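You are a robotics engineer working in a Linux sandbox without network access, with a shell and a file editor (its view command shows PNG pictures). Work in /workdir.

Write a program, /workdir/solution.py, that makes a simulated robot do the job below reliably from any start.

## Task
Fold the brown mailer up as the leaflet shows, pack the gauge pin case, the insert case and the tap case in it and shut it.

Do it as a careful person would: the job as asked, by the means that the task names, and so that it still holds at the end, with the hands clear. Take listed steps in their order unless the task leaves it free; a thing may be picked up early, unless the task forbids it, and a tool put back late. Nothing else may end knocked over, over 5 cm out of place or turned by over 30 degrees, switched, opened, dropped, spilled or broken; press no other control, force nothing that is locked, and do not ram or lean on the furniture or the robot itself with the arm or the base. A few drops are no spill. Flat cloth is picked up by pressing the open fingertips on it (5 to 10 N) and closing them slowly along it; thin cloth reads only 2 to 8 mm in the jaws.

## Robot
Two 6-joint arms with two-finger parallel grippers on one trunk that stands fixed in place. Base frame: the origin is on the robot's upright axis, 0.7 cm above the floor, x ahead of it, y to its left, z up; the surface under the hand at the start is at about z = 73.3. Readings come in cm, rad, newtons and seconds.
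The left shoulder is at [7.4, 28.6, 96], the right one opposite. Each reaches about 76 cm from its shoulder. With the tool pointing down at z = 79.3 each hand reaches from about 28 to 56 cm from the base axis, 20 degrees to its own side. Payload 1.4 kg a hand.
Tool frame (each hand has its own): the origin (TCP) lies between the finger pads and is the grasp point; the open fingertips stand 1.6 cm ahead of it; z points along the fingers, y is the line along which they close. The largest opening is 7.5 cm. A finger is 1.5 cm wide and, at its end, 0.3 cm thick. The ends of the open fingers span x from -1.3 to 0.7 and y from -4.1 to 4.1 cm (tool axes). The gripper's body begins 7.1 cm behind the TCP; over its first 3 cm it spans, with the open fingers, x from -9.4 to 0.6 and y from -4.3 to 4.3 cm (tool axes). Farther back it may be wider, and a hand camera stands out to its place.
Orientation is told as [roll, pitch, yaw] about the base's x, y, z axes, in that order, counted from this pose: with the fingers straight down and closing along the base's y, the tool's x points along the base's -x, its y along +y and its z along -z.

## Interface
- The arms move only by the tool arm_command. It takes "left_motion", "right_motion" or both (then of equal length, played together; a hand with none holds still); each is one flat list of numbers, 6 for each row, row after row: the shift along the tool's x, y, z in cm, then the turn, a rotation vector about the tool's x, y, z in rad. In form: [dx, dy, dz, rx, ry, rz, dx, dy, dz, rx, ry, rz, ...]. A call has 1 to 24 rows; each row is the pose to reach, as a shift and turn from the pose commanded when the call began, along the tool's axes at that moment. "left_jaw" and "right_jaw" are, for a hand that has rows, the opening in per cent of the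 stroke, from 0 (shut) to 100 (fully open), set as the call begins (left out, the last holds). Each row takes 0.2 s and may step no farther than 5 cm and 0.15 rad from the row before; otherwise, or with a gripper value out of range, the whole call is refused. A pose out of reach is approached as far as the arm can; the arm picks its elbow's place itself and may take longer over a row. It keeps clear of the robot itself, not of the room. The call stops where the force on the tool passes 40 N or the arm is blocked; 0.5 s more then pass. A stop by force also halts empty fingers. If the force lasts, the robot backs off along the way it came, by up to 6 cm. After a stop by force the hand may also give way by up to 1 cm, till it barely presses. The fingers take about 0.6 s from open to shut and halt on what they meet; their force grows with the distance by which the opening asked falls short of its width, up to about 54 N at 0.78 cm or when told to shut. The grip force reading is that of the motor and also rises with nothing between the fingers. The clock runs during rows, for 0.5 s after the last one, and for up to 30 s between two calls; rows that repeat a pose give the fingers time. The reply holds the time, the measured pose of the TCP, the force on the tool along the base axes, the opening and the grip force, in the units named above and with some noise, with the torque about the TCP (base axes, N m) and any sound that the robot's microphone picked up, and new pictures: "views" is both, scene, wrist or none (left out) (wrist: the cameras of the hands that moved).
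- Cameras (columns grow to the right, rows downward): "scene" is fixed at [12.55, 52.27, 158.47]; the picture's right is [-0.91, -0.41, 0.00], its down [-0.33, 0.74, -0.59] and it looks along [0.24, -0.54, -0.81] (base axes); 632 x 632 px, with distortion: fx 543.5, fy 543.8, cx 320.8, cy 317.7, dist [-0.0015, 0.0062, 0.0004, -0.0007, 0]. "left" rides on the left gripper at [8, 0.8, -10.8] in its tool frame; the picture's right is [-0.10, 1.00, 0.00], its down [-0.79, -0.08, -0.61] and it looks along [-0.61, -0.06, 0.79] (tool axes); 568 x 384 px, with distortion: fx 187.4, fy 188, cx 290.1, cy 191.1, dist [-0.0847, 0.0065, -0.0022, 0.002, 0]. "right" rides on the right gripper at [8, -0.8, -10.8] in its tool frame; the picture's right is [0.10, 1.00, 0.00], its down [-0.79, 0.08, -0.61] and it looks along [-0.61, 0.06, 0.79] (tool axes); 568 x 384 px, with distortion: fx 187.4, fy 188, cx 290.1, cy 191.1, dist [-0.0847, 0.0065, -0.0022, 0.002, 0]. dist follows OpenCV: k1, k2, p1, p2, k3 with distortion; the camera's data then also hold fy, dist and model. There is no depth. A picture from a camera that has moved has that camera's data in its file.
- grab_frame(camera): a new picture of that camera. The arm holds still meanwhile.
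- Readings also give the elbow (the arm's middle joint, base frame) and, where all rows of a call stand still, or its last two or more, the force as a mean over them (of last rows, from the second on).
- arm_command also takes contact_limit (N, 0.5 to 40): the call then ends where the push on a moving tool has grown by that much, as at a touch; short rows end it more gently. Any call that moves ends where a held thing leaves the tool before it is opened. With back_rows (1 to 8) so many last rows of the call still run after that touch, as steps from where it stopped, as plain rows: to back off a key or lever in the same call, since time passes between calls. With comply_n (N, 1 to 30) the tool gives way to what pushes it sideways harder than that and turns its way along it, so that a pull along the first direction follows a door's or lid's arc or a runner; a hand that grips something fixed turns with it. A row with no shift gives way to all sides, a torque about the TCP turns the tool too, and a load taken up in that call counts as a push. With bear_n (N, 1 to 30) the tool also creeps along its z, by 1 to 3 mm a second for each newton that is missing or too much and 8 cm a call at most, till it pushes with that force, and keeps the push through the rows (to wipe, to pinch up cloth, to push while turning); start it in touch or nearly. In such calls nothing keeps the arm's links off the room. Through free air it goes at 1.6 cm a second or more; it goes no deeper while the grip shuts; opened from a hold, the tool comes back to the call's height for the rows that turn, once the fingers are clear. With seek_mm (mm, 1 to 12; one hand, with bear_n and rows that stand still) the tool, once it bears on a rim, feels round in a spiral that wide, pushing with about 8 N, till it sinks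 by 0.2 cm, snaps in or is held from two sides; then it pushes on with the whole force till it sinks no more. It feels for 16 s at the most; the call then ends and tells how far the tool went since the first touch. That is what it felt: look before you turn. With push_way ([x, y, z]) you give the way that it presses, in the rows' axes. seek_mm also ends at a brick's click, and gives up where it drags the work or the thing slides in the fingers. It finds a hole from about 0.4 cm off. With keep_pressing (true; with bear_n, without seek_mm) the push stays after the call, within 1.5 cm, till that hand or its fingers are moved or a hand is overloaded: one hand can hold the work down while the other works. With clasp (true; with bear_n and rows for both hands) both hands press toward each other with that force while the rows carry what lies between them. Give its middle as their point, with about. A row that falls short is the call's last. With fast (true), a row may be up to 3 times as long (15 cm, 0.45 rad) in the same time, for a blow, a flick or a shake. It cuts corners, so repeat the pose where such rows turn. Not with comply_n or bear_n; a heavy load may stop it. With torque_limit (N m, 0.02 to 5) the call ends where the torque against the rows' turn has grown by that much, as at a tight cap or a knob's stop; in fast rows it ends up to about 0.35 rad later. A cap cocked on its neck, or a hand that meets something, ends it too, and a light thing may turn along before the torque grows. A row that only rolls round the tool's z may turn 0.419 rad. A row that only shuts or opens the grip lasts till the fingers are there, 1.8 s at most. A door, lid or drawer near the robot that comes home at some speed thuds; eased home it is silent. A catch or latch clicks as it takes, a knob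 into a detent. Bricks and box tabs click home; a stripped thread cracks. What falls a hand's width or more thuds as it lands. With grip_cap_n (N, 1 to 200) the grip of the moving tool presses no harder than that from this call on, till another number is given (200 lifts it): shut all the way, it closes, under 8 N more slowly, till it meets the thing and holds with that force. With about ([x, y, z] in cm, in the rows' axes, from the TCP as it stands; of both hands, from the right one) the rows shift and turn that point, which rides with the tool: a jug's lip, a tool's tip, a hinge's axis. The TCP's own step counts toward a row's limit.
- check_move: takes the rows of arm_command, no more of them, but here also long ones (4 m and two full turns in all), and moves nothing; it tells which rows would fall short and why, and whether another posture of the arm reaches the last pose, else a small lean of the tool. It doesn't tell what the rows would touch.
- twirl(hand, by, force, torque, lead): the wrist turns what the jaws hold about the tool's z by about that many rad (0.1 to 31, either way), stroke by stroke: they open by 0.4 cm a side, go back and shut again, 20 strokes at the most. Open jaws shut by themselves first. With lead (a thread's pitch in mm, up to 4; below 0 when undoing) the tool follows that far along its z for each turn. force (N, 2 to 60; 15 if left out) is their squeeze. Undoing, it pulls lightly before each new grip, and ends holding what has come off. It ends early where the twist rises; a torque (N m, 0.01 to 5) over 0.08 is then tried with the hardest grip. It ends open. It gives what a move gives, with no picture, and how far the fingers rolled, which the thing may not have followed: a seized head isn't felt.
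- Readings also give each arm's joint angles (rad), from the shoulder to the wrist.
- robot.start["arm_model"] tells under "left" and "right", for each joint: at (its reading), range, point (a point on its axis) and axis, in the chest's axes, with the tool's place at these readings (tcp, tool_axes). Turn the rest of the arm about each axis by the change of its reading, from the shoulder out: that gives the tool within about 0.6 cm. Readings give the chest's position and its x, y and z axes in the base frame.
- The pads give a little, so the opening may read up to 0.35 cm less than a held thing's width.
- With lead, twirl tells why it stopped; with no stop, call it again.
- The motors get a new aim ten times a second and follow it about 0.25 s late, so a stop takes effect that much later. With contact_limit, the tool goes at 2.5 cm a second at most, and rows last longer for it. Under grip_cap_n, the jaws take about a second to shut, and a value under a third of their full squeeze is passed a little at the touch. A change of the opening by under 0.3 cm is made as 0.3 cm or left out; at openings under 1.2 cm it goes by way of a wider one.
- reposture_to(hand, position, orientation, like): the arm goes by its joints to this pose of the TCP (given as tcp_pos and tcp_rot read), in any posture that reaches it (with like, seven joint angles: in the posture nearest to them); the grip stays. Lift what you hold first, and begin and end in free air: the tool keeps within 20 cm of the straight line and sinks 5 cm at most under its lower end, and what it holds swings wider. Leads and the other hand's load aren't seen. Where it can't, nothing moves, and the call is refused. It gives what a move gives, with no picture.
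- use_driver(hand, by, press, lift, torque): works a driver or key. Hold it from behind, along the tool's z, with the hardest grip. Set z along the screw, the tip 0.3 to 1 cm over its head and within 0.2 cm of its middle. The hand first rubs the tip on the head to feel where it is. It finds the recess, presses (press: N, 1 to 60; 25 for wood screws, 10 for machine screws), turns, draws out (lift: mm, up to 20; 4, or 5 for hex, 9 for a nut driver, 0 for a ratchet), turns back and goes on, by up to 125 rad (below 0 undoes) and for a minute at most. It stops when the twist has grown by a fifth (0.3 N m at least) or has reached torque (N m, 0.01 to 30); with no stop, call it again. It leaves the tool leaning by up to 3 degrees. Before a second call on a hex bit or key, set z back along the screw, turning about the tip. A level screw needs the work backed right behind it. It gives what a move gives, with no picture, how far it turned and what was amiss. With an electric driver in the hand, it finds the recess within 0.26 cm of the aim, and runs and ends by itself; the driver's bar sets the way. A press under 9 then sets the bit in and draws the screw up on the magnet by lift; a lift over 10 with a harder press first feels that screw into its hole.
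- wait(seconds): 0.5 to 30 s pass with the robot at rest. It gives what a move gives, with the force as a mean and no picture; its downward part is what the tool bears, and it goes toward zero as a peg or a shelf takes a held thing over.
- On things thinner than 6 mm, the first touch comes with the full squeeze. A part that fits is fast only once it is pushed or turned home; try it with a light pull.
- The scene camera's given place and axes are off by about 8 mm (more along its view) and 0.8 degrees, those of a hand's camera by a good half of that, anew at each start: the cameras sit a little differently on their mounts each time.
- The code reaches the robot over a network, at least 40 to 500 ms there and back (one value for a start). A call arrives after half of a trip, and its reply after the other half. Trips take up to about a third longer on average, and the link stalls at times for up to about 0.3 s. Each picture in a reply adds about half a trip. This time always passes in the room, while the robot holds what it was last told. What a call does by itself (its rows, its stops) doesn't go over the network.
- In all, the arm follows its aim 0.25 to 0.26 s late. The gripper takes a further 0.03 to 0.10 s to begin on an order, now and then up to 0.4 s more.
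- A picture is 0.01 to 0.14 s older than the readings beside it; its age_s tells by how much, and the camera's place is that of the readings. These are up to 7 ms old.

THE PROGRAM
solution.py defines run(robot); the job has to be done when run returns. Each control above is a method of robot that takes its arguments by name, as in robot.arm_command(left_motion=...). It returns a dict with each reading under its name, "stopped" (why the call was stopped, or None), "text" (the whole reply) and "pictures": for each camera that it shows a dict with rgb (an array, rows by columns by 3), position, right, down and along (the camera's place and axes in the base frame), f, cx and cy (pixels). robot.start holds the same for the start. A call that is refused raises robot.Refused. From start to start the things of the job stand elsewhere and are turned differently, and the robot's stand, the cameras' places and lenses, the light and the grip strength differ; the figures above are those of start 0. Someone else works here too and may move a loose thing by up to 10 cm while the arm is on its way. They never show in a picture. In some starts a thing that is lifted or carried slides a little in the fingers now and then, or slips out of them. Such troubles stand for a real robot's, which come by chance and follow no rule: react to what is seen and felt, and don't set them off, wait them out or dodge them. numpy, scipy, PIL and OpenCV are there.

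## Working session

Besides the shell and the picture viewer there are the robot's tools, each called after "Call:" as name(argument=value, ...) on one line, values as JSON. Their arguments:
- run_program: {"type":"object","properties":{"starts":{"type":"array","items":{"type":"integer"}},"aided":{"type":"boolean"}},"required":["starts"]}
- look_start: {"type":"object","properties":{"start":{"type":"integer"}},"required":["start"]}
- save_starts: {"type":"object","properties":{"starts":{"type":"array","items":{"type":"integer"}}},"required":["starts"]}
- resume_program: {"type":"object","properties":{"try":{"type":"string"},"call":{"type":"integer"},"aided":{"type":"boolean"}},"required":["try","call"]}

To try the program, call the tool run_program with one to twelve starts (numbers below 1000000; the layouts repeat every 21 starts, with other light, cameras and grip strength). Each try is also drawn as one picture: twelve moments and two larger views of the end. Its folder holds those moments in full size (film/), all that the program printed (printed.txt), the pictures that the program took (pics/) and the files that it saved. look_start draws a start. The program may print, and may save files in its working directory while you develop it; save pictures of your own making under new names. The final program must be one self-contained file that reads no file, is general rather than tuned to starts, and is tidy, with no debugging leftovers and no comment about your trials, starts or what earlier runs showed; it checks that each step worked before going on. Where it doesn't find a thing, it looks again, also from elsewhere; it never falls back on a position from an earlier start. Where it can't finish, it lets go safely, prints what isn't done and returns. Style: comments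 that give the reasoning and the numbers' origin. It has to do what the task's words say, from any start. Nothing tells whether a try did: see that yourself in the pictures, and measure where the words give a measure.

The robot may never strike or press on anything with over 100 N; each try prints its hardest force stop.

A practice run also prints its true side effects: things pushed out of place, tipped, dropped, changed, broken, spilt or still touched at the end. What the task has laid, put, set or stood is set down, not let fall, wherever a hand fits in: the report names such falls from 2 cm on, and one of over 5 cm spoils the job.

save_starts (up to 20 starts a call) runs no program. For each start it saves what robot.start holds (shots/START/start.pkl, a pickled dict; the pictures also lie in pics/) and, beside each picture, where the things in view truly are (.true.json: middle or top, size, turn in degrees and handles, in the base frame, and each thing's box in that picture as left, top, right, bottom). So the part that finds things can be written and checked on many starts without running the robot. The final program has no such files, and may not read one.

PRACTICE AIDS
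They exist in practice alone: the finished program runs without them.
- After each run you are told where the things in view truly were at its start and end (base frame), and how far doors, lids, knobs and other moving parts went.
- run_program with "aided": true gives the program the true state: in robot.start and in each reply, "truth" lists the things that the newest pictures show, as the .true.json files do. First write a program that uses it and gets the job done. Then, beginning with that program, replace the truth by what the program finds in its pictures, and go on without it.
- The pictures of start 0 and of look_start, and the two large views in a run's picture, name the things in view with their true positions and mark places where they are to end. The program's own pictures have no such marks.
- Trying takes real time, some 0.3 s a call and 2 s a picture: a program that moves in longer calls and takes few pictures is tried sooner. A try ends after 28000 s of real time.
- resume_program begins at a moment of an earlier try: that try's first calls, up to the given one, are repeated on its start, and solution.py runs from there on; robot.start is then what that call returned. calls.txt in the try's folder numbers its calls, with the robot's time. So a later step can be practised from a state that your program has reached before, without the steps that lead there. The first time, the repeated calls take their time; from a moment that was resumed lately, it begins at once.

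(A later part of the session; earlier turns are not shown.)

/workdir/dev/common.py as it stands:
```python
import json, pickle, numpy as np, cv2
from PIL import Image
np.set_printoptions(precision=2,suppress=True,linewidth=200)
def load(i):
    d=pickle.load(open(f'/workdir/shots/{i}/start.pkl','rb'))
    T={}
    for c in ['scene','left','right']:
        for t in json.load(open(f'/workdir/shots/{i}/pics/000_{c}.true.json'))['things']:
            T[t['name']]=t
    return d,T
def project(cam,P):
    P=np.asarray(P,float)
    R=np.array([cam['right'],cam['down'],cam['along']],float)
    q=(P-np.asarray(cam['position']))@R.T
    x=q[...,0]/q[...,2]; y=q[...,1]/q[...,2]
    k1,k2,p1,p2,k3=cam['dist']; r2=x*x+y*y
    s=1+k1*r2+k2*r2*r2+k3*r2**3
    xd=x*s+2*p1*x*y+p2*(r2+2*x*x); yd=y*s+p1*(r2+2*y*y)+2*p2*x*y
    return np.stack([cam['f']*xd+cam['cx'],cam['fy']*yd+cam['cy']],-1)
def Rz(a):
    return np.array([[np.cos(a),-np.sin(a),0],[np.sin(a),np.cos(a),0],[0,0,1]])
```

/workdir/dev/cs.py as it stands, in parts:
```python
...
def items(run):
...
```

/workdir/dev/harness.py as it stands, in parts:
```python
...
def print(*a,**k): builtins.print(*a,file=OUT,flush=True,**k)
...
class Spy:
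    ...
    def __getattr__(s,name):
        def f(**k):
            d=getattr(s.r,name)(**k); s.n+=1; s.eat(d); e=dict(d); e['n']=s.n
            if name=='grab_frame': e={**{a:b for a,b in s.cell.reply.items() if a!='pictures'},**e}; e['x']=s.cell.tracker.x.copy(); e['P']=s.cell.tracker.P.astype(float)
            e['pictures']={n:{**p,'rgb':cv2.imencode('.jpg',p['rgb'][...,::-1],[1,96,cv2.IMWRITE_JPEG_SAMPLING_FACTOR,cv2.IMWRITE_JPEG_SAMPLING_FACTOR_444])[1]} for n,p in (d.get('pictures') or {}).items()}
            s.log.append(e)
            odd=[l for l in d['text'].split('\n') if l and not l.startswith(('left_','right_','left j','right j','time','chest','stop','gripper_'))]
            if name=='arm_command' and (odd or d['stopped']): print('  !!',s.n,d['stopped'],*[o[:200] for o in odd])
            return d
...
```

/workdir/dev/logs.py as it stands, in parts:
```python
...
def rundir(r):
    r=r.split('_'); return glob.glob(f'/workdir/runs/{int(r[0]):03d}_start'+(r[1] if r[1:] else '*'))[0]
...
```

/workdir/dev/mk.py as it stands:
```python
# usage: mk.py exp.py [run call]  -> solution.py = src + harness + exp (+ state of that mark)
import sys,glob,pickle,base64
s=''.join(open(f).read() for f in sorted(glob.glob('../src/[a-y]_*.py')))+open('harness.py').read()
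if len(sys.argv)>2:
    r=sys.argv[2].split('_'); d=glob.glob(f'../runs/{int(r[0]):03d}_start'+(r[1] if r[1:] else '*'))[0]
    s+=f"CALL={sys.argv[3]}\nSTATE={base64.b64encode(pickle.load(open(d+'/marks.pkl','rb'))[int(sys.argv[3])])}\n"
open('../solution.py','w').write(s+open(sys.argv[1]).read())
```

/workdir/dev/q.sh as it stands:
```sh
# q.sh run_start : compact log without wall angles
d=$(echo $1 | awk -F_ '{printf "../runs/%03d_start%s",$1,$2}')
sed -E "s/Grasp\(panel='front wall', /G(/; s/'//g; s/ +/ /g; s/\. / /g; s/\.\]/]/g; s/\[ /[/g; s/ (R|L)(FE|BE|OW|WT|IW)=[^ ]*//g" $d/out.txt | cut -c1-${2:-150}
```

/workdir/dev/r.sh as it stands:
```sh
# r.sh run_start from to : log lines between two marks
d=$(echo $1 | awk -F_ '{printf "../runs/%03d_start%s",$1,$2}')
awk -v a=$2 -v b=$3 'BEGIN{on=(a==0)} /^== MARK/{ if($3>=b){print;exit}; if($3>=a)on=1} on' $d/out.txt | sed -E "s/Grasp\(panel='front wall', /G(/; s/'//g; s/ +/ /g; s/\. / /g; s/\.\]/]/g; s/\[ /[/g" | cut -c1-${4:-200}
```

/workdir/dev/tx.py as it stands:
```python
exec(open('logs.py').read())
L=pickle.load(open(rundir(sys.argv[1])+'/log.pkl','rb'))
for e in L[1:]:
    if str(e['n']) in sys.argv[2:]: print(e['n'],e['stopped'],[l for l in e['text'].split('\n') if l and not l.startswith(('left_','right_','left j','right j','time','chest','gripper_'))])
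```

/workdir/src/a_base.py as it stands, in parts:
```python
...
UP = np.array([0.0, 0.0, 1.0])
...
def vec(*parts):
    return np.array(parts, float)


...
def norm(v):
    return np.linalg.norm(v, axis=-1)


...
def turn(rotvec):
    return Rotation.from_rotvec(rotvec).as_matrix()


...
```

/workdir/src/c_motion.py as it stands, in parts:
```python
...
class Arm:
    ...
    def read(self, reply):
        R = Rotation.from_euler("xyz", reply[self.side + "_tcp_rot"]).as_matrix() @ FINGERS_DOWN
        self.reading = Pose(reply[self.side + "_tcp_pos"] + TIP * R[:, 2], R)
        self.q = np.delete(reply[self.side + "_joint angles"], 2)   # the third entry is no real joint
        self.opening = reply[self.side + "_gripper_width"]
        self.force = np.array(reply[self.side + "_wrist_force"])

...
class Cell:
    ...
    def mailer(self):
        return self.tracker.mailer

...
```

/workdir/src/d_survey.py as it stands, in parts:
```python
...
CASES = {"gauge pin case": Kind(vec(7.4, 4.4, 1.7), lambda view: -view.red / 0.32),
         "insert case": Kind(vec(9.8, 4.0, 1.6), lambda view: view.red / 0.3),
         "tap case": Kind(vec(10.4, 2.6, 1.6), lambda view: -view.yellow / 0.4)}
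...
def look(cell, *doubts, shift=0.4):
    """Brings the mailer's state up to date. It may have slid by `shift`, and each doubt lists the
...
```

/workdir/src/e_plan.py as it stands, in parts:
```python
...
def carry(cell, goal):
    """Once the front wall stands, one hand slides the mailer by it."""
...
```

```bash
cd /workdir/dev; cat > t.py <<'E'
exec(open('logs.py').read())
for r in ('53_8','53_12','53_16'):
    M=pickle.load(open(rundir(r)+'/marks.pkl','rb'))
    print(r)
    for k in sorted(M)[:22:3]:
        S=pickle.loads(zlib.decompress(M[k]))
        print(k,*[f"{h[0]} mid {(a['lead'].mean(0)*1000).round().astype(int)} half {((a['lead'][1]-a['lead'][0])*500).round().astype(int)}" for h,a in S['arms'].items()])
E
python3 t.py 2>&1 | cut -c1-230; grep -h '!!' ../runs/053_start8/out.txt ../runs/053_start12/out.txt ../runs/053_start16/out.txt | cut -c1-150
```

```text
53_8
21 l mid [0 0 0 0 0 0] half [ 6 20 14 14 14 13] r mid [0 0 0 0 0 0] half [ 6 20 14 14 14 13]
86 l mid [-2 -5  4 -3 -5  2] half [ 3 29 16 17 14 11] r mid [0 0 0 0 0 0] half [ 6 20 14 14 14 13]
315 l mid [-1 -8  3 -8 -8  3] half [ 7 28 12 14 19 13] r mid [ 1  0 -5 -2 -2  1] half [ 6 24 14 17  8  8]
497 l mid [-2 -8  1 -3 -1  0] half [ 6 25 10  8 16  9] r mid [  3   1   0   0 -11   1] half [ 6 19 15 15 24  6]
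631 l mid [  7   4 -14   3   6  -3] half [ 5 26 17 12 14 13] r mid [-2 -1 -4 -9  0 -7] half [ 6 19 21 24 18 13]
806 l mid [  9   9 -18   7   5   1] half [ 4 21 13 11 15 17] r mid [ -1  -3   5 -12  -1   7] half [ 8 22 18 15 14 14]
916 l mid [ 11  22 -25  15   4   3] half [ 5 34 25 20 16 16] r mid [-1 -2  1 -4 -1 -1] half [ 7 22  8  7 14  8]
997 l mid [ 11  22 -25  15   4   3] half [ 5 34 25 20 16 16] r mid [-1 -6  1 -5  1  2] half [ 8 25  7  7 10 10]
53_12
21 l mid [0 0 0 0 0 0] half [ 6 20 14 14 14 13] r mid [0 0 0 0 0 0] half [ 6 20 14 14 14 13]
155 l mid [-3  3  0 -8 -4  0] half [ 5 17 13 22 13 10] r mid [ 0  7  1 15  6 -4] half [ 6 16  9 14 13 12]
314 l mid [ 3 -4 -3 -4 -1  0] half [ 6 25 13 11 12  9] r mid [  2  -8  -5   9 -12 -12] half [ 7 19 12 14 24 14]
492 l mid [ 0 -7 -2 -5 -9  0] half [ 5 27 14 18 21  6] r mid [ 7 -9 -2  0 -7  1] half [ 5 21 12 14 20 14]
617 l mid [ 0 -4 -9 -6  8  5] half [ 7 20 21 13 14 10] r mid [ 5 -6 -7 -7  9  1] half [ 7 22 14 17 16 10]
765 l mid [  1 -13  -5 -10   3   8] half [ 7 22 14 10 14  8] r mid [ 2 -7  1 -5 -4  4] half [ 4 27 19 17 13 11]
53_16
21 l mid [0 0 0 0 0 0] half [ 6 20 14 14 14 13] r mid [0 0 0 0 0 0] half [ 6 20 14 14 14 13]
69 l mid [ 1 -5  0  1  1  0] half [ 6 25 12 10 11  9] r mid [0 0 0 0 0 0] half [ 6 20 14 14 14 13]
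257 l mid [  1  -9  -1 -14  -7   6] half [ 8 16 11 11 23 10] r mid [0 0 0 0 0 0] half [ 6 20 14 14 14 13]
404 l mid [  2 -17  -1  -9  -6  -4] half [ 5 22 14 12 16 10] r mid [  4  -7  -6  -5 -15  -3] half [ 9 22 11 19 14  8]
590 l mid [  0  -6  -1  -5 -10  -1] half [ 5 29  8 14 22 11] r mid [-1  0 -2 -6 -3  7] half [ 6 20 10 15 14 11]
746 l mid [ -5   8 -10  -7  -1   2] half [ 6 15 16 15 17 10] r mid [ 3 -5 -6 -6 -3 -3] half [ 6 20 11 15  8  7]
872 l mid [-1  8 -4 -4 -7  4] half [ 3 18  7 14 12  9] r mid [-1  1 -7  4 -3 -2] half [ 9 13 11 16 12 10]
  !! 489 None heard: click, click
  !! 531 stopped in row 4 (right hand): the held thing left the tool; the commanded pose is now the measured one
  !! 533 None heard: click, click
  !! 435 stopped in row 5 (left hand): the held thing left the tool; the commanded pose is now the measured one
  !! 437 None heard: click, click
  !! 482 stopped in row 4 (right hand): the held thing left the tool; the commanded pose is now the measured one
  !! 484 None heard: click, click
  !! 87 stopped in row 2 (left hand): the held thing left the tool; the commanded pose is now the measured one
  !! 532 stopped in row 4 (left hand): the held thing left the tool; the commanded pose is now the measured one
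  !! 534 None heard: click, click
  !! 580 stopped in row 4 (right hand): the held thing left the tool; the commanded pose is now the measured one
  !! 582 None heard: click, click
```

```bash
cd /workdir/dev; sed -n '868,875p' ../runs/053_start8/calls.txt | cut -c1-400; python3 tx.py 53_8 868 873 | cut -c1-250; cat dry.py | head -70
```

```text
868 1556.0 s arm_command
869 1557.3 s arm_command
870 1558.4 s arm_command
871 1559.9 s arm_command
872 1561.1 s arm_command
873 1563.3 s arm_command
874 1565.0 s arm_command
875 1570.2 s arm_command
868 None []
873 None []
# kinematic dry run of solution.py with pictures rendered from the model: dry.py start
import runpy,sys,os,pickle,numpy as np
from common import load
d,T=load(int(sys.argv[1])); os.makedirs('/workdir/tmp/d'+sys.argv[1],exist_ok=True); os.chdir('/workdir/tmp/d'+sys.argv[1]); g={'__name__':'sol'}; exec(compile(open('/workdir/solution.py').read(),'solution.py','exec'),g); globals().update({k:v for k,v in g.items() if k!='print'})
class Dry:
    Refused=RuntimeError
    def __init__(s):
        s.start=s.d=d; m=T['brown mailer']; s.m=Mailer(vec(*m['centre']),turn(np.radians(m['yaw'])*UP)); s.c=Cell(s)
        if 'STATE' in g:
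            restore(s.c,base64.b64decode(STATE)); s.m=s.c.mailer
        s.P={h:a.told for h,a in s.c.arms.items()}; s.start=s.arm_command()
    def arm_command(s,**k):
        e=s.d=dict(s.d,stopped=None,text=''); e['time_s']+=.5+.2*max([0]+[len(k.get(h+'_motion',[]))//6 for h in SIDE])
        if k: e['pictures']={}
        for h in SIDE:
            p,R=s.P[h][:2]
            if h+'_motion' in k:
                m=np.array(k[h+'_motion'][-6:]); Q=R@turn(m[3:]); p,R=p-TIP*R[:,2]+R@m[:3]+TIP*Q[:,2],Q; s.P[h]=Pose(p,R)
            q=joints_for(h,p,R)[0]; q=np.clip(np.delete(e[h+'_joint angles'],2),q-LAG,q+LAG); p,R=chain(h,q)[:2]
            e[h+'_joint angles']=np.insert(q,2,0); e[h+'_tcp_pos']=p-TIP*R[:,2]; e[h+'_tcp_rot']=Rotation.from_matrix(R@FINGERS_DOWN).as_euler('xyz')
            if h+'_jaw' in k: e[h+'_gripper_width']=max({CASE_GRIP:2.5,16:5.5}.get(k.get('grip_cap_n'),.26),k[h+'_jaw']*.075)
        return e
    def wait(s,**k): return s.d
    def grab_frame(s,camera):
        if hasattr(g['CELL'],'stage'): s.m=g['CELL'].mailer; s.c.tracker=g['CELL'].tracker
        v=View(camera,d['pictures'][camera]); v.q=np.delete(s.d.get(camera+'_joint angles',np.zeros(7)),2); s.c.tracker.aim(v)
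        uv=np.stack(np.meshgrid(np.arange(.5,v.light.shape[1],2),np.arange(.5,v.light.shape[0],2)),-1)
        hit=np.isfinite(card_hits(s.m,v.p,v.rays(uv).reshape(-1,3))[0]).reshape(uv.shape[:2]); im=cv2.resize(np.uint8(np.where(hit[...,None],[180,155,120],[165,165,165])),None,fx=2,fy=2)
        if camera in SIDE:
            a=chain(camera,v.q+s.c.tracker.offset(camera))
            for sg in (1,-1): cv2.fillConvexPoly(im,cv2.convexHull(np.int32(16*v.project(a.p+((vec((0.55,0.03,0),(0.55,0.2,0),(0.6,0.65,-2.4),(-2.8,0,-2.4),(-0.7,0,-0.15))+[0,s.d[camera+'_gripper_width']/2,0])*[1,sg,1])@a.R.T))),(30,30,30),cv2.LINE_AA,4)
        return dict(pictures={camera:{**d['pictures'][camera],'rgb':im}},text='',stopped=None)
def real(t):
    v=t.view('scene',d['pictures']['scene'],np.vstack([arm_beads(h,np.delete(d[h+'_joint angles'],2),7.5)+[0,0,0,2] for h in SIDE])); return v
def rw(t,h):
    k=t.posture[h]; t.posture[h]=np.delete(d[h+'_joint angles'],2); v=t.view(h,d['pictures'][h],np.vstack([arm_beads(h,np.delete(d[h+'_joint angles'],2),7.5) for h in SIDE])); t.posture[h]=k; return v
_e,_l=g['find_bench_edge'],g['find_leaflet']
g['find_bench_edge']=lambda t,V:_e(t,[real(t)]+[rw(t,h) for h in SIDE]); g['find_leaflet']=lambda c,v:_l(c,real(c.tracker))
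def fc(c,V,n):
    if n not in c.cases: c.cases[n]=Case(vec(*T[n]['centre'][:2],c.bench.z),np.radians(T[n]['yaw'])) if n in T else Case(vec(45,45 if 'ins' in n else -45,c.bench.z),0)
    note_case(c,n,c.cases[n]); return True
g['find_case']=fc
_ld=g['lay_down']
def ld(c,side,keys):
    name=c.arms[side].case[0]
    k=[key for key in keys if key.opening == keys[0].opening][-1]; y=k.pose.R[:,1]
    c.cases[name]=Case(vec(*k.pose.p[:2],c.bench.z+.3*in_box(c.mailer,k.pose.p)),np.arctan2(y[1],y[0])+np.pi/2); _ld(c,side,keys)
g['lay_down']=ld
_fo=g['follow']
def fo(c,side,keys,*a,**k):
    _fo(c,side,keys,*a,**k)
    if sys._getframe(1).f_code.co_name=='fetch':
        n=sys._getframe(1).f_locals['name']; c.cases[n]=Case(vec(*keys[-1].pose.p[:2],c.bench.z),c.cases[n].yaw)
g['follow']=fo
g['Tracker'].choose=lambda *a:None
_sv=g['survey']
def sv(c):
    _sv(c)
    if 'slow' in sys.argv: return
    def lk(c,*a,**k):
        for name, case in list(c.inside.items()): note_case(c, name, Case(c.mailer.point(case.p), case.yaw + c.mailer.place[2]))
        return []
    g['look']=lk; g['snap']=lambda *a:None; g['Tracker'].likeliest=lambda t,v,S,*a:S[len(S)//2]; g['seat_in_jaws']=lambda *a:0; g['Cell'].views=lambda *a:[]
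g['survey']=sv
run(Dry())
```

```bash
cd /workdir/dev; cat > inb.py <<'E'
# inb.py run_start... : true places of the cases in the mailer's frame, whenever they change
exec(open('logs.py').read())
for r in sys.argv[1:]:
    L=pickle.load(open(rundir(r)+'/log.pkl','rb')); last={}; print('##',r)
    for e in L:
        T={t['name']:t for t in e.get('truth') or []}; m=T.get('brown mailer')
        for n in CASES:
            if m and n in T and not m['tilt']:
                p=(np.array(T[n]['centre'])-m['centre'])@turn(np.radians(m['yaw'])*UP); y=(T[n]['yaw']-m['yaw']+45)%180-45
                if abs(p[0])<9 and abs(p[1])<5 and (n not in last or norm(p-last[n][0])>.3 or abs(y-last[n][1])>3): last[n]=p,y; print(f"{e['n']} {n[:3]} {p.round(1)} {y:.0f} t{T[n]['tilt']}",end=' | ')
    print()
E
python3 inb.py 53_13 53_6 53_8 53_12 53_16 53_17 53_10 53_15; cat ../src/h_cases.py
```

```text
## 53_13
566 gau [4.5 0.4 7.9] 89 t1 | 567 gau [ 4.3 -0.   7.3] 90 t1 | 569 gau [ 4.7 -0.   1. ] 90 t0 | 619 ins [-2.6  0.6  8.2] 0 t14 | 620 ins [-2.6  0.8  7.9] -1 t14 | 622 ins [-3.   0.7  7.3] -1 t14 | 623 ins [-2.9  0.9  7.6] -1 t14 | 624 gau [5.4 0.1 1. ] 85 t0 | 624 ins [-1.7  2.   1.4] -1 t14 | 625 ins [-1.6  2.1  1. ] -1 t0 | 646 ins [-2.2  1.9  1. ] 1 t0 | 685 tap [-3.2 -2.   8. ] 0 t3 | 687 tap [-3.  -2.   7.3] 0 t4 | 689 tap [-2.7 -1.9  1. ] 0 t3 | 690 ins [-2.3  2.4  1. ] 2 t0 | 756 gau [ 6.6 -0.3  1. ] 93 t0 | 756 ins [-2.9  2.3  1. ] 4 t0 | 756 tap [-2.  -2.1  1. ] 1 t0 | 842 gau [ 6.4 -0.   1. ] 94 t0 | 842 ins [-3.3  2.4  1. ] 6 t0 | 925 gau [ 6.1 -0.2  1. ] 94 t0 | 951 gau [ 5.8 -0.2  1. ] 94 t0 | 
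## 53_6
551 gau [4.  0.2 7.6] 90 t12 | 552 gau [4.3 0.3 7.5] 90 t12 | 556 gau [4.3 0.4 1.4] 91 t11 | 557 gau [4.5 0.5 1. ] 91 t0 | 558 gau [4.9 0.4 1. ] 93 t0 | 619 ins [-3.4  1.   8.2] 0 t14 | 622 ins [-2.6  1.6  1.4] 0 t14 | 623 ins [-2.6  1.7  0.9] 0 t0 | 681 tap [-2.8 -1.6  7.4] 0 t3 | 683 tap [-3.2 -1.5  7.6] 0 t3 | 685 tap [-2.8 -1.7  7. ] 0 t4 | 686 tap [-2.4 -1.9  1. ] 0 t4 | 687 ins [-2.8  2.3  0.9] 2 t0 | 704 tap [-2.4 -2.2  0.9] 0 t0 | 753 tap [-2.2 -2.5  0.9] 1 t0 | 809 tap [-2.4 -2.2  0.9] 1 t0 | 
## 53_8
569 gau [4.3 0.3 7.6] 90 t13 | 571 gau [4.6 0.8 1.5] 91 t12 | 572 gau [4.6 0.8 1. ] 91 t0 | 591 gau [5.  0.8 1. ] 93 t0 | 620 ins [-2.8  0.8  8.6] 0 t13 | 622 ins [-3.   0.9  8. ] -1 t13 | 623 ins [-2.8  0.9  8.3] -1 t13 | 624 gau [5.3 0.9 1. ] 89 t0 | 624 ins [-1.8  1.6  1.9] -1 t13 | 625 ins [-1.7  1.7  1. ] 0 t0 | 753 tap [-3.  -1.6  7.5] 1 t3 | 754 tap [-2.8 -1.8  7.4] 0 t4 | 755 tap [-3.1 -1.6  2.1] 0 t3 | 756 ins [-2.   1.9  1. ] 0 t0 | 756 tap [-3.2 -1.7  1. ] 0 t0 | 779 gau [5.8 1.  1. ] 86 t0 | 779 ins [-1.4  2.7  1. ] -5 t0 | 779 tap [-3.3 -1.3  1. ] -3 t0 | 818 gau [6.  1.3 1. ] 94 t0 | 818 ins [-2.5  2.7  1. ] 0 t0 | 933 tap [-3.2 -1.7  1. ] -1 t0 | 1015 gau [6.1 1.  1. ] 95 t0 | 1080 ins [-2.5  2.2  1. ] -1 t0 | 1099 gau [6.2 0.6 1. ] 94 t0 | 1100 tap [-3.2 -2.1  1. ] -1 t0 | 
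## 53_12
516 gau [4.5 0.5 7.8] 90 t12 | 517 gau [4.2 0.7 7.8] 90 t12 | 518 gau [4.6 0.7 1.4] 91 t11 | 519 gau [4.6 0.7 1. ] 91 t0 | 520 gau [4.9 0.6 1. ] 92 t0 | 542 gau [4.5 0.1 6.5] 93 t2 | 543 gau [ 4.4 -2.5  8. ] 92 t3 | 556 gau [ 3.9 -0.   8.2] 90 t2 | 557 gau [ 4.2 -0.1  7.6] 89 t1 | 558 gau [4.9 0.6 1.1] 90 t1 | 607 ins [-2.9  0.5  7.9] 0 t14 | 608 ins [-2.9  1.   8.3] 0 t14 | 610 ins [-2.1  1.9  1.6] 0 t15 | 611 ins [-2.2  2.1  1. ] 1 t0 | 659 tap [-3.4 -1.4  8.1] 0 t3 | 661 tap [-2.9 -1.6  7.6] -1 t3 | 663 tap [-2.6 -1.9  1. ] 0 t3 | 694 ins [-2.1  2.8  1. ] -1 t0 | 695 gau [5.  0.9 1. ] 90 t0 | 737 tap [-2.5 -2.2  1. ] 1 t0 | 
## 53_16
618 gau [4.3 0.5 7.5] 90 t12 | 619 gau [4.1 0.6 7.8] 91 t13 | 620 gau [4.5 0.4 7.6] 91 t13 | 621 gau [4.2 0.8 7.8] 90 t13 | 623 gau [4.7 0.7 1.5] 91 t12 | 624 gau [4.8 0.8 1. ] 91 t0 | 684 ins [-2.7  0.9  8.1] -1 t13 | 686 ins [-2.3  1.1  8.3] -1 t13 | 687 ins [-2.6  1.   8.1] -1 t13 | 688 gau [5.1 0.6 1. ] 87 t0 | 688 ins [-1.9  1.8  1.5] -2 t13 | 689 ins [-1.9  1.9  1. ] -2 t0 | 735 tap [-3.5 -1.5  8.2] 0 t3 | 736 tap [-3.3 -1.6  7.8] 0 t3 | 737 tap [-2.9 -1.7  7.4] 0 t3 | 738 tap [-2.7 -1.9  1.1] 1 t3 | 739 ins [-2.   2.4  1. ] 0 t0 | 758 ins [-1.6  2.8  1. ] -4 t0 | 759 gau [5.5 0.7 1. ] 86 t0 | 801 gau [5.4 0.9 1. ] 90 t0 | 801 ins [-2.3  3.1  1. ] -2 t0 | 824 tap [-2.7 -2.3  1. ] 0 t0 | 889 ins [-2.6  2.9  1. ] 0 t0 | 
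## 53_17
611 gau [ 4.4 -0.1  7.6] 90 t13 | 613 gau [4.5 0.1 7.8] 90 t13 | 616 gau [5.  0.4 1.5] 91 t13 | 617 gau [5.1 0.4 1. ] 90 t0 | 661 ins [-2.9  1.   8.3] 0 t14 | 663 ins [-2.2  1.8  1.5] -1 t14 | 664 ins [-2.2  1.9  0.9] -1 t0 | 711 tap [-3.  -1.1  7.9] 0 t2 | 712 tap [-2.9 -1.4  7.9] 0 t3 | 713 tap [-2.9 -1.5  7.5] 0 t4 | 715 tap [-2.3 -1.8  1.1] 1 t4 | 716 ins [-2.4  2.5  0.9] 2 t0 | 737 gau [5.6 0.6 1. ] 91 t0 | 737 ins [-1.5  2.   6.2] 3 t2 | 738 ins [ 0.2 -1.3  5.2] 3 t3 | 748 ins [-2.2  2.   7.5] -1 t0 | 749 ins [-2.5  1.4  7.3] 0 t1 | 752 ins [-2.1  2.4  1. ] 0 t1 | 752 tap [-2.5 -1.6  0.9] 2 t0 | 753 tap [-2.6 -2.3  0.9] 3 t0 | 913 ins [-2.4  2.5  0.9] 1 t0 | 
## 53_10

## 53_15
606 gau [4.2 0.3 8. ] 90 t12 | 608 gau [4.7 0.5 1.5] 91 t12 | 609 gau [4.8 0.5 1. ] 90 t0 | 


# ------------------------------------------------------------------ the cases

CASE_GRIP = 20.0
CARRY_HEIGHT = 3.2   # just over the other cases, so that a slip is no long fall

# The gauge case lies across the right end, the other two side by side. Each is lowered at `entry`
# and slid to `middle`. The hand's top leans (degrees along x and y) away from the wall or the lid.
Slot = namedtuple("Slot", "middle entry lean yaws slants")
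SLOTS = {"gauge pin case": Slot((5.3, 0.4), (4.3, 0.4), (-12, 0), (-90,), (33, 40)),
         "insert case": Slot((-2.2, 2.1), (-3.0, 1.3), (0, -13), (0, 180), (25, 38, 10)),
         "tap case": Slot((-2.2, -1.9), (-3.0, -1.8), (0, 4), (0, 180), (25, 38, 10))}


def case_key(mailer, name, case, slant, tilt=0.0, lift=0.0, room=0.0):
    """The jaws across a case, `room` wider than it, with the camera toward the case's +x."""
    width = CASES[name].size[1]
    R = turn(case.yaw * UP) @ turn([np.radians(tilt), 0, 0]) @ axes((-sind(slant), 0, -cosd(slant)), (1, 0, 0))
    high = lift + 0.3 + 0.55 * sind(slant) + width / 2 * sind(abs(tilt))
    return Key(Pose(case.p + high * UP, R), width + room, mailer)


def case_margin(cell, side, name, keys):
    """As margin, but the fingers too must keep off the card and the other cases."""
    others = np.vstack([spheres for other, spheres in cell.obstacles.items() if other != name])
    return min(margin(cell, side, keys, 4), *(1.2 + gap_between(spheres, others) for spheres in swept(side, keys)))


def pick_keys(cell, name, slant, flip, tilt, room):
    case = Case(cell.cases[name].p, cell.cases[name].yaw + flip)
    return [case_key(cell.mailer, name, case, slant, tilt, lift, room) for lift in (7, 3.5, 0)]


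def pick_ways(cell, name, slants):
    """The ways to pick a case up, the best first. Where it lies close to something, the jaws open less, and lean."""
    for tilts, rooms in (((0,), (2.6,)), ((0, 13, -13), (1.2, 0.7))):
        options = ways(partial(pick_keys, cell, name), slant=slants, flip=(0, np.pi), tilt=tilts, room=rooms)
        rated = [(case_margin(cell, way.side, name, way.make()), way) for way in options]
        if max(room for room, _ in rated) >= 1:
            return [way for room, way in sorted(rated, key=lambda pair: -min(pair[0], 2)) if room >= 1]
    return []


def pick_up(cell, name, way):
    side, arm, keys = way.side, cell.arms[way.side], way.make()
    print('  pick',name,side,way.make.keywords)
    stand_by(cell, OTHER[side], keys)
    for attempt in range(3):
        cell.travel(side, keys[0].pose, keys[0].opening)
        before, boxed = cell.cases[name], name in cell.inside
        must_see(cell, cell.views() if boxed else cell.views(side), name)
        seen = cell.cases[name]
        cell.cases[name] = Case(seen.p, before.yaw + wrap(2 * (seen.yaw - before.yaw)) / 2)
        keys = way.make()
        if case_margin(cell, side, name, keys) < 0.5:
            raise Trouble(f"the {name} does not lie as it did")
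        if norm(seen.p - before.p) < 2:
            break
    follow(cell, side, keys[:2], 6)
    cell.settle(side)
    follow(cell, side, keys[2:])
    width = cell.grip(side, 0, grip_cap_n=CASE_GRIP); hand(cell,side,f'gripped {cell.reply[side+"_grasp_force"]}')
    if not 1.1 < width < CASES[name].size[1] + 0.3:
        cell.move({side: [keys[2].pose] * 3 + [keys[0].pose]}, jaws={side: keys[0].opening})
        raise Trouble(f"the {side} hand has missed the {name}")
    spheres = cell.obstacles.pop(name)
    cell.inside.pop(name, None)
    arm.load = np.c_[(spheres[:, :3] - keys[2].pose.p) @ keys[2].pose.R, spheres[:, 3]]
    arm.case = (name, way.make.keywords["slant"])
    follow(cell, side, keys[:1] if boxed else keys[1:2])


def seat_in_jaws(cell, side):
    """How far the held case sits toward the camera from where it should. That camera sees it nearly
    end on, so the width of its near end tells its distance."""
    (name, slant), (p, R), view = cell.arms[side].case, cell.pose(side)[:2], cell.views(side)[0]
    length, width, height = CASES[name].size
    grip = case_key(None, name, Case(np.zeros(3), 0), slant).pose
    paint = cv2.morphologyEx(np.uint8(sighting(cell, view, name, p[2]).paint > 0.5), cv2.MORPH_OPEN, np.ones((5, 5)))
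    count, labels, stats, middles = cv2.connectedComponentsWithStats(paint)
    blobs = [k for k in range(1, count) if stats[k, cv2.CC_STAT_AREA] > 500 and norm(middles[k] - view.project(p)) < 50]
    if not blobs or cell.arms[side].opening < 1.1:
        raise Trouble(f"the {name} has slipped out")
    rays = view.rays(np.float32(np.argwhere(labels == blobs[0])[:, ::-1])) @ R
    distance = width / np.ptp(rays[:, 1] / norm(rays[:, ::2]))
    camera = grip.p + grip.R @ R.T @ (view.p - p)
    return camera[0] - length / 2 - np.sqrt(max(distance ** 2 - (camera[2] - height) ** 2, 0))


def lay_down(cell, side, keys):
    """Follows the keys, opens the jaws where the keys do, and leaves by the rest."""
    held = [key for key in keys if key.opening == keys[0].opening]
    follow(cell, side, held, 3); hand(cell,side,'down')
    cell.grip(side, keys[-1].opening)
    name = cell.arms[side].case[0]
    cell.cases[name] = cell.cases[name]._replace(p=vec(*held[-1].pose.p[:2], cell.bench.z))
    cell.arms[side].load, cell.arms[side].case = np.zeros((0, 4)), None
    follow(cell, side, keys[len(held):])


def must_see(cell, views, name):
    if not find_case(cell, views, name):
        raise Trouble(f"the {name} is not to be seen")
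    tellcase(cell,name)


def put_aside(cell, side, spare=lambda spheres: 9):
    """Lays a held case on the bench where it can be taken up for packing, with room to spare."""
    p, (name, slant) = cell.pose(side).p, cell.arms[side].case
    spots = [vec(x, SIDE[side] * y, cell.bench.z) for x in range(28, 58, 3) for y in range(37, 60, 4)]
    clear = cv2.erode(np.uint8(cell.free), np.ones((15, 15)))
    others = np.vstack(list(cell.obstacles.values()))
    for spot in sorted(spots, key=lambda spot: norm(spot - p)):
        case = Case(spot, np.arctan2(SIDE[side] * SHOULDER[1] - spot[1], SHOULDER[0] - spot[0]))
        keys = [case_key(cell.mailer, name, case, slant, 0, lift, room) for lift, room in ((CARRY_HEIGHT, 0), (0, 0), (7, 2))]
        again = [case_key(cell.mailer, name, case, SLOTS[name].slants[0], 0, lift, 2.6) for lift in (7, 0)]
        spheres = case_beads(name, case)
        if (clear[tuple(np.int32(spot[:2] - PLAN[0, 0]))]
                and min(gap_between(spheres, others), card_gap(spheres, cell.mailer), spare(spheres) + 2) > 4
                and case_margin(cell, side, name, keys + again) > 1.5):
            cell.travel(side, keys[0].pose)
            lay_down(cell, side, keys)
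            return must_see(cell, cell.views(side), name)
    raise Trouble(f"there is no room for the {name}")


def make_room(cell, hands, shapes):
    """Puts a case aside if it lies in the way of hands or of the mailer. True if one did."""
    def spare(spheres):
        return min([gap_between(spheres, hand) - 1.2 for hand in hands] + [card_gap(spheres, shape) - 2 for shape in shapes])

    for name in cell.cases:
        if name not in cell.inside and spare(cell.obstacles[name]) < 0:
            for way in pick_ways(cell, name, (20, 35, 0, 42))[:1]:
                pick_up(cell, name, way)
                put_aside(cell, way.side, spare)
                return True
    return False


def fetch_keys(cell, name, side, veer, lean, camera):
    """A fingertip on top of a case that cannot be gripped draws it toward where the arm works best."""
    top = cell.cases[name].p + CASES[name].size[2] * UP
    out = unit((top - SHOULDER * [1, SIDE[side], 1]) * [1, 1, 0])
    R = axes(sind(lean) * out - cosd(lean) * UP, camera * np.cross(out, UP))
    way = turn(np.radians(veer) * UP) @ unit((vec(42, 38 * SIDE[side], 0) - top) * [1, 1, 0])
    pull = DRAG_PRESS * (BENCH_FRICTION * way - UP)
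    steps = ((0, 6, 0 * UP), (0, 0, 0 * UP), (0, 0, -DRAG_PRESS * UP), (0, 0, pull), (11, 0, pull), (11, 0, 0 * UP), (11, 6, 0 * UP))
    return [Key(Pose(top + far * way + high * UP, R, push), 0, cell.mailer) for far, high, push in steps]


def fetch(cell, name):
    options = [way for side in SIDE for way in
               sided_ways(partial(fetch_keys, cell, name), side, veer=(0, 35, -35), lean=(0, 30, 45, 60), camera=(1, -1))]
    way = max(options, key=lambda way: min(case_margin(cell, way.side, name, way.make()), 2)); print('  fetch',name,way.make.keywords)
    if case_margin(cell, way.side, name, way.make()) < 0.5:
        raise Trouble(f"the {name} is out of reach")
    stand_by(cell, OTHER[way.side], way.make())
    before = way.make()[0].pose
    cell.travel(way.side, before, 0)
    if find_case(cell, cell.views(way.side), name) and apart(way.make()[0].pose, before)[0] < 3:
        follow(cell, way.side, way.make(), 5)
        find_case(cell, cell.views(way.side), name); tellcase(cell,name)


def pack_keys(mailer, name, side, yaw, slant):
    """From beside the mailer over its side wall and down into the slot."""
    slot = SLOTS[name]
    tilt = np.dot(slot.lean, (sind(yaw), -cosd(yaw)))

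    def key(spot, lift, room=0.0):
        case = Case(mailer.point((*spot, HALF_CARD)), mailer.place[2] + np.radians(yaw))
        return case_key(mailer, name, case, slant, tilt, lift, room)

    gate, over = (-18.5 * SIDE[side], -1.5), HEIGHT + 1
    return [key(gate, CARRY_HEIGHT), key(gate, over), key((slot.entry[0], -1.5), over), key(slot.entry, over),
            key(slot.entry, 3), key(slot.entry, 0.5), key(slot.middle, 0.3), key(slot.middle, 0),
            key(slot.middle, 1.6, 0.7), key(slot.entry, 4, 0.7), key(slot.entry, over, 0.7)]


def is_packed(cell, name):
    """The case lies in its slot, clear of the others and of where the wings and the tuck flap go.
    Elsewhere in the mailer it stays only if it cannot be put right."""
    slot, case = SLOTS[name], cell.inside.get(name)
    if case is None:
        return False
    neat = (abs(case.p[:2] - slot.middle) < 1.2).all() and abs(np.sin(case.yaw - np.radians(slot.yaws[0]))) < 0.2
    return neat or cell.failures > ATTEMPTS / 2 or not pick_ways(cell, name, slot.slants)


def picks_for_packing(cell, name):
    """Where there are none, the case is first laid or drawn to a better place."""
    for attempt in range(5):
        picks = pick_ways(cell, name, SLOTS[name].slants)
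        if picks:
            return picks
        steep = pick_ways(cell, name, (20, 0))
        if steep:
            pick_up(cell, name, steep[0])
            put_aside(cell, steep[0].side)
        else:
            fetch(cell, name)
    raise Trouble(f"the {name} cannot be gripped")


def pack(cell, name):
    pick_for = {way: pick for pick in picks_for_packing(cell, name) for way in sided_ways(
        partial(pack_keys, name=name, slant=pick.make.keywords["slant"]), pick.side, yaw=SLOTS[name].yaws)}
    way = arrange(cell, list(pick_for)); print('  pack',way.make.keywords)
    side = way.side
    if case_margin(cell, side, name, pick_for[way].make()) < 1:
        raise Trouble(f"the way to the {name} is no longer free")
    pick_up(cell, name, pick_for[way])
    stand_by(cell, OTHER[side], way.make(cell.mailer))
    keys = approach(cell, way)
    slid = seat_in_jaws(cell, side); print('  slid',slid)
    if abs(slid) > 1.5:   # more than the slots allow for
        return put_aside(cell, side)
    follow(cell, side, keys[1:4], 7)
    cell.settle(side)
    lay_down(cell, side, keys[4:])
    stand_by(cell, side)
    must_see(cell, look(cell, shift=1), name)
```

```bash
cd /workdir/dev; for r in "53_13 697 786" "53_8 763 806" "53_16 745 832" "53_12 670 765"; do sh r.sh $r | sed -E "s/ (R|L)(FE|BE|OW|WT|IW)=[^ ]*//g" | cut -c1-130; echo; done
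```

```text
== MARK 697 pack the tap case t 1272.7 cpu 52
 carry right {slant: 75, along: -4, camera: 1} [38 8 -100.01] goal [38 8 -100.01]
 712 r carried at [-3.4 -10.8 4.4] err [-0.6 1 1 ] [1 2 -2] F [-7 1 1] T [2 23 -15] w 0.27
 >> 718 carried 0.70 [38.8 7.2 73.3] -102 | 39.2 7.9 73.2 -99.0 0 FW=90/89 BW=89/90 RLW=-14/-14?
 wing left {side: left, lean: 42}
 735 l top at [-5.3 3.5 12 ] err [0.1 -0.8 -0 ] [-2 -0 -1] F [-2 -6 12] T [19 -1 -15] w 0.21
 >> 742 0.80 [38.2 6.8 73.3] -99 | 38.7 7.6 73.2 -97.0 0 FW=90/89 BW=89/89 TF=-3/-1 RLW=-14/-14
== MARK 742 fold the left lid wing t 1362.2 cpu 54
 carry left {slant: 75, along: -4, camera: -1} [40 -12 -90.01] goal [40 -12 -90.01]
 756 l carried at [13.6 -1.8 3.5] err [-1.5 -0.9 0.1] [-1 3 1] F [-7 -6 1] T [-0 20 -1] w 0.27
 >> 762 carried 0.79 [39.4 -10.2 73.2] -90 | 40.6 -9.2 73.2 -88.0 0 FW=90/90 BW=89/90 RLW=-14/-14?
 wing right {side: right, lean: 42}
 779 r top at [5.3 4.4 12 ] err [-0 0 -0.1] [-0 0 0] F [3 -4 11] T [10 -17 24] w 0.21
 >> 786 0.77 [40.2 -10.2 73.3] -93 | 41.3 -9.5 73.2 -91.0 0 FW=90/90 BW=89/89 RLW=89/91 LLW=88/9
== MARK 786 fold the right lid wing t 1448.7 cpu 56

== MARK 806 fold the left lid wing t 1442.5 cpu 70

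== MARK 746 pack the tap case t 1309.8 cpu 54
 carry right {slant: 75, along: 4, camera: 1} [40 12 -90.01] goal [40 12 -90.01]
 758 r carried at [1.3 -9.7 3.8] err [0.2 0.6 0.4] [1 -0 -2] F [10 -0 1] T [4 9 -22] w 0.27
 >> 764 carried 0.78 [40.6 10.9 74.8] -92 | 40.8 9.5 74.7 -94.0 0 FW=90/89 BW=90/90 LLW=-9/-9?
 wing left {side: left, lean: 42}
 781 l top at [-5 3.8 11.6] err [0.3 -0.4 -0.5] [-1 -1 -1] F [-3 -4 10] T [13 20 -22] w 0.21
 >> 788 0.79 [40.5 10.6 74.9] -90 | 40.8 9.3 74.7 -92.0 0 FW=90/89 BW=90/89 LLW=88/91
== MARK 788 fold the left lid wing t 1390.9 cpu 56
 carry left {slant: 75, along: -4, camera: -1} [34 -8 -80.01] goal [34 -8 -80.01]
 801 l carried at [14.2 -12.2 3.6] err [-1.4 0.3 0.2] [1 3 1] F [-7 -2 4] T [-1 8 -8] w 0.24
 >> 807 carried 0.79 [34.6 -6.5 74.8] -79 | 34.1 -7.4 74.7 -82.0 0 FW=90/89 BW=90/90 LLW=88/91
 wing right {side: right, lean: 42}
 825 r top at [5.3 4 12.1] err [-0.1 -0.3 0 ] [-2 0 0] F [2 -2 12] T [24 -7 11] w 0.21
 >> 832 0.76 [34.5 -5.6 74.8] -84 | 34.0 -6.9 74.7 -86.0 0 FW=90/89 BW=89/89 RLW=89/90 LLW=88/91
== MARK 832 fold the right lid wing t 1475.6 cpu 58

== MARK 670 pack the tap case t 1107.3 cpu 46
 pack {name: insert case, slant: 25, side: right, yaw: 0}
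 pick insert case right {slant: 25, flip: 0, tilt: 0, room: 1.2}
 cs 676 inser 0.64 [49.2 1.3] 63 | [48.6, 0.3, 75.2] 62.0 0 [-2.4 2.1 0.1] [-2.4 2.2 1 ]
pack the insert case: the insert case is not where it was
TROUBLE 10 [carry_out, pack, pick_up]
 >> 681 recovered 0.81 [46.2 0.2 74.1] -119 | 45.5 -0.7 74.2 -119.0 0 FW=90/90 BW=89/90?
 carry right {slant: 75, along: -4, camera: 1} [36 8 -100.01] goal [36 8 -100.01]
 694 r carried at [-4.4 -18.2 3.9] err [-0.4 0.6 0.5] [1 1 -1] F [-10 2 -1] T [6 -15 -5] w 0.26
 >> 700 carried 0.75 [36.8 7.6 74 ] -101 | 36.4 6.7 74.2 -102.0 0 FW=90/89 BW=89/90
 wing left {side: left, lean: 42}
 718 l top at [-5.1 3.4 12 ] err [0.2 -0.8 -0.1] [-3 -1 -1] F [-2 -5 12] T [20 3 -9] w 0.21
 >> 725 0.76 [36.6 7.1 74 ] -97 | 36.1 6.4 74.2 -97.0 0 FW=90/89 BW=89/89 TF=-4/-1 LLW=86/89
== MARK 725 fold the left lid wing t 1204.8 cpu 48
 carry left {slant: 75, along: -4, camera: -1} [40 -12 -90.01] goal [40 -12 -90.01]
 738 l carried at [15.3 -0.3 3.7] err [-0 -0.1 0.3] [0 -0 -0] F [-7 -6 0] T [4 -28 -0] w 0.26
 >> 744 carried 0.79 [39.8 -11.9 74 ] -90 | 39.0 -12.6 74.2 -91.0 0 FW=90/90 BW=89/89 LLW=86/89
 wing right {side: right, lean: 42}
 758 r top at [5.1 4.1 12.3] err [-0.2 -0.3 0.1] [-1 0 0] F [3 -3 12] T [17 -2 14] w 0.19
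 >> 765 0.78 [40.2 -11.6 74 ] -94 | 39.3 -12.3 74.2 -95.0 0 FW=90/90 BW=89/89 RLW=88/90 LLW=86/8
== MARK 765 fold the right lid wing t 1279.4 cpu 50
```

```bash
cd /workdir/dev; cat ed.py; python3 - <<'E'
exec(open('ed.py').read())
s=open('harness.py').read()
s=s.replace("e=dict(d); e['n']=s.n\n","e=dict(d); e['n']=s.n; e['k']=k; e['told']={h:tuple(a.told[:2]) for h,a in s.cell.arms.items()}\n")
s+='''
def tellin(c,tag=''):
    T=c.robot.T; m=T['brown mailer']
    print('  in',c.robot.n,tag,*[f"{n[:3]} {((np.array(T[n]['centre'])-m['centre'])@turn(np.radians(m['yaw'])*UP))[:2].round(1)} {(T[n]['yaw']-m['yaw']+45)%180-45:.0f}"+'?'*(T[n]['n']<c.robot.n-3)+(f" ({c.inside[n].p[:2].round(1)} {(np.degrees(c.inside[n].yaw)+45)%180-45:.0f})" if n in c.inside else '') for n in CASES if n in T])
'''
open('harness.py','w').write(s)
E
cat > x1.py <<'E'
_f=follow
def follow(cell,side,keys,speed=4.0,**o):
    if sys._getframe(1).f_code.co_name=='carry' and speed==8:
        speed=SPEED
    _f(cell,side,keys,speed,**o)
def main(c):
    global SPEED
    look(c); tellin(c)
    for SPEED in (2,2,2,2,4,4,4,4,8,8):
        y=8 if c.mailer.p[1]<0 else -10
        carry(c,vec(39,y,np.radians(-100 if y>0 else -85))); tellin(c,SPEED)
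E
python3 mk.py x1.py 53_8 848
```

```text
import re
def sub(f,a,b):
    f='/workdir/src/'+f; s=open(f).read(); assert s.count(a)==1,(f,a,s.count(a)); open(f,'w').write(s.replace(a,b))
def redef(f,name,text):
    "replace a top-level def or a method"
    f='/workdir/src/'+f; s=open(f).read(); m=re.search(r'^( *)def '+name+r'\(',s,re.M); ind=m.group(1)
    e=re.search(r'\n+(?= {0,%d}\S)|\n*\Z'%len(ind),s[m.end():]); open(f,'w').write(s[:m.start()]+text.strip('\n')+s[m.end()+e.start():])
```

Call:
resume_program(try="053_start8", call=848, aided=true)

```text
start 8: the program ran to its end; ended at 1808 s after 196 calls; force stops 0; side effects: none; picture: runs/055_start8/film.png
truly, at the start (base frame, cm): brown mailer middle [50.5, 20.1, 75.1], turned 149.0 degrees; gauge pin case middle [54.7, -11.8, 75.8], turned 59.0 degrees; brown mailer inside top [50.2, 19.7, 75.3], turned 149.0 degrees; insert case middle [41.1, 57.1, 75.8], turned -113.0 degrees; tap case middle [43.3, -17.5, 75.8], turned -109.0 degrees; brown mailer right inner wall middle [34.1, 30.1, 75.1], turned to 0.0 degrees (shut 90.0, open 0.0); brown mailer right wall top middle [36.8, 28.4, 75.1], turned to 0.0 degrees (shut 90.0, open 0.0); brown mailer tuck flap middle [37.8, -0.6, 75.1], turned to -0.0 degrees (shut 90.0, open 0.0); brown mailer right outer wall middle [39.6, 26.7, 75.1], turned to -0.0 degrees (shut 90.0, open 0.0); brown mailer right back ear middle [36.1, 19.3, 75.1], turned to 0.0 degrees (shut 90.0, open 0.0); brown mailer right lid wing middle [32.6, 11.7, 75.1], turned to 0.0 degrees (shut 90.0, open 0.0); brown mailer lid middle [41.9, 6.1, 75.1], turned to -0.0 degrees (shut 90.0, open 0.0); brown mailer right front ear middle [44.6, 33.2, 75.1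], turned to -0.0 degrees (shut 90.0, open 0.0); brown mailer left lid wing middle [51.1, 0.4, 75.1], turned to 0.0 degrees (shut 90.0, open 0.0); brown mailer back wall middle [46.1, 13.0, 75.1], turned to -0.0 degrees (shut 90.0, open 0.0); brown mailer front wall middle [54.8, 27.1, 75.1], turned to 0.0 degrees (shut 90.0, open 0.0)
truly, at the end (base frame, cm): brown mailer middle [40.9, -7.4, 75.1], turned -84.0 degrees; gauge pin case middle [42.0, -14.1, 76.1], turned 6.0 degrees; brown mailer inside top [41.3, -7.4, 75.3], turned -84.0 degrees; insert case middle [43.3, -4.8, 76.1], turned 93.0 degrees; tap case middle [39.2, -4.0, 76.1], turned -85.0 degrees; brown mailer front wall middle [35.5, -8.0, 78.0], turned to 89.3 degrees (shut 90.0, open 0.0); brown mailer left wall top middle [39.8, 2.0, 80.9], turned to 86.7 degrees (shut 90.0, open 0.0); brown mailer left inner wall middle [39.9, 1.7, 78.1], turned to 92.6 degrees (shut 90.0, open 0.0); brown mailer left outer wall middle [39.8, 2.4, 78.0], turned to 89.5 degrees (shut 90.0, open 0.0); brown mailer left lid wing middle [43.3, 1.6, 86.2], turned to 90.5 degrees (shut 90.0, open 0.0); brown mailer lid middle [46.4, -6.8, 86.2], turned to -0.7 degrees (shut 90.0, open 0.0); brown mailer back wall middle [46.3, -6.8, 78.0], turned to 89.8 degrees (shut 90.0, open 0.0); brown mailer right front ear middle [38.9, -17.2, 77.9], turned to 89.5 degrees (shut 90.0, open 0.0); brown mailer right wall top middle [42.0, -16.9, 80.9], turned to 84.6 degrees (shut 90.0, open 0.0); brown mailer right inner wall middle [41.9, -16.5, 78.1], turned to 94.6 degrees (shut 90.0, open 0.0); brown mailer right lid wing middle [45.2, -15.7, 86.3], turned to 89.3 degrees (shut 90.0, open 0.0)
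truly, parts that move: brown mailer right inner wall turns from 90 (shut) to 0 (open) degrees: 0 at the start, 0 to 95.7 on the way, 94.6 at the end; brown mailer right wall top turns from 90 (shut) to 0 (open) degrees: 0 at the start, 0 to 84.6 on the way, 84.6 at the end; brown mailer tuck flap turns from 90 (shut) to 0 (open) degrees: -0 at the start, -1.4 to -0 on the way, -1.3 at the end; brown mailer right outer wall turns from 90 (shut) to 0 (open) degrees: -0 at the start, -0 to 89.6 on the way, 89.5 at the end; brown mailer right back ear turns from 90 (shut) to 0 (open) degrees: 0 at the start, 0 to 0 on the way, 0 at the end; brown mailer right lid wing turns from 90 (shut) to 0 (open) degrees: 0 at the start, 0 to 89.3 on the way, 89.3 at the end; brown mailer lid turns from 90 (shut) to 0 (open) degrees: -0 at the start, -1.4 to -0 on the way, -0.7 at the end; brown mailer right front ear turns from 90 (shut) to 0 (open) degrees: -0 at the start, -0 to 89.5 on the way, 89.5 at the end
```

```bash
cd /workdir/dev; sh q.sh 55_8 | grep -v '>>' | sed 's/([^)]*)//g'
```

```text
 in 851 gau [6 1.4] 94  ins [-2.5 2.8] 0  tap [-3.2 -1.4] -2 
 carry left {slant: 75, along: -4, camera: -1} [43 8 -100.01] goal [39 8 -100.01]
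 864 l carried at [-21.9 -2.4 3.5] err [0.8 -0.1 0.1] [-0 -1 -1] F [4 4 -2] T [7 -2 2] w 0.27
 in 870 2 gau [6.1 1.4] 93  ins [-2.4 2.8] -1  tap [-3.3 -1.4] -2 
 carry left {slant: 75, along: -4, camera: -1} [39 -10 -85.01] goal [39 -10 -85.01]
 884 l carried at [14.1 -6.4 3.6] err [-0.6 0.1 0.2] [0 1 1] F [-7 -5 1] T [4 -11 -3] w 0.27
 in 890 2 gau [6 1.3] 94  ins [-2.4 2.8] -1  tap [-3.3 -1.4] -2 
 carry left {slant: 75, along: -4, camera: -1} [43 8 -100.01] goal [39 8 -100.01]
 906 l carried at [-21.2 1.2 3.4] err [0.6 -0.4 -0 ] [-1 -1 -1] F [6 5 -1] T [5 4 4] w 0.27
 in 912 2 gau [6.2 1.4] 94  ins [-2.2 2.9] 0  tap [-3.2 -1.4] -1 
 carry left {slant: 75, along: -4, camera: -1} [39 -10 -85.01] goal [39 -10 -85.01]
 927 l carried at [14.2 -6.8 3.4] err [-0.5 0 -0 ] [-0 1 1] F [-6 -4 1] T [3 -19 3] w 0.27
 in 933 2 gau [6.1 1.3] 94  ins [-2.3 2.9] -1  tap [-3.3 -1.3] -2 
 carry left {slant: 75, along: -4, camera: -1} [43 8 -100.01] goal [39 8 -100.01]
 945 l carried at [-21.5 1.3 3.3] err [0.6 -0.4 -0.2] [-1 -1 -0] F [5 4 -3] T [4 -2 -1] w 0.24
 in 951 4 gau [6.4 1 ] 91  ins [-2 2.8] -3  tap [-3.6 -1.3] -2 
 carry left {slant: 75, along: -4, camera: -1} [39 -10 -85.01] goal [39 -10 -85.01]
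 962 l carried at [14.2 -6.7 3.4] err [-0.6 -0.1 -0 ] [0 1 0] F [-7 -6 -1] T [9 -17 3] w 0.27
 in 968 4 gau [6.4 1.1] 92  ins [-2 2.8] -2  tap [-3.7 -1.3] -2 
 carry left {slant: 75, along: -4, camera: -1} [43 8 -100.01] goal [39 8 -100.01]
 983 l carried at [-21.6 1.5 3.2] err [0.4 -0.2 -0.2] [-1 -1 -0] F [5 4 -3] T [9 4 4] w 0.27
 in 989 4 gau [6.3 1 ] 90  ins [-2.1 2.9] -4  tap [-3.8 -1.2] -2 
 carry left {slant: 75, along: -4, camera: -1} [39 -10 -85.01] goal [39 -10 -85.01]
 1001 l carried at [14.4 -7.1 3.4] err [-0.6 -0.1 -0 ] [-0 1 1] F [-8 -5 2] T [9 -27 1] w 0.27
 in 1007 4 gau [6.5 1 ] 91  ins [-2.1 2.9] -3  tap [-3.6 -1.3] -2 
 carry left {slant: 75, along: -4, camera: -1} [43 8 -100.01] goal [39 8 -100.01]
 1021 l carried at [-21 1.3 3.4] err [0.8 -0.4 0 ] [-0 -1 -0] F [3 5 -3] T [-1 -1 4] w 0.27
 in 1027 8 gau [6.7 0.5] 90  ins [-1.7 2.5] -6  tap [-3.8 -1.2] -1 
 carry left {slant: 75, along: -4, camera: -1} [39 -10 -85.01] goal [39 -10 -85.01]
 1038 l carried at [12.9 -6.9 3.6] err [-1.7 -0 0.2] [0 3 0] F [-6 -6 2] T [-6 34 -5] w 0.27
 in 1044 8 gau [6.8 0.4] 90  ins [-2.3 2.7] -3  tap [-3.6 -1.3] -1 
== MARK 1044 end t 1806.3 cpu 8
```

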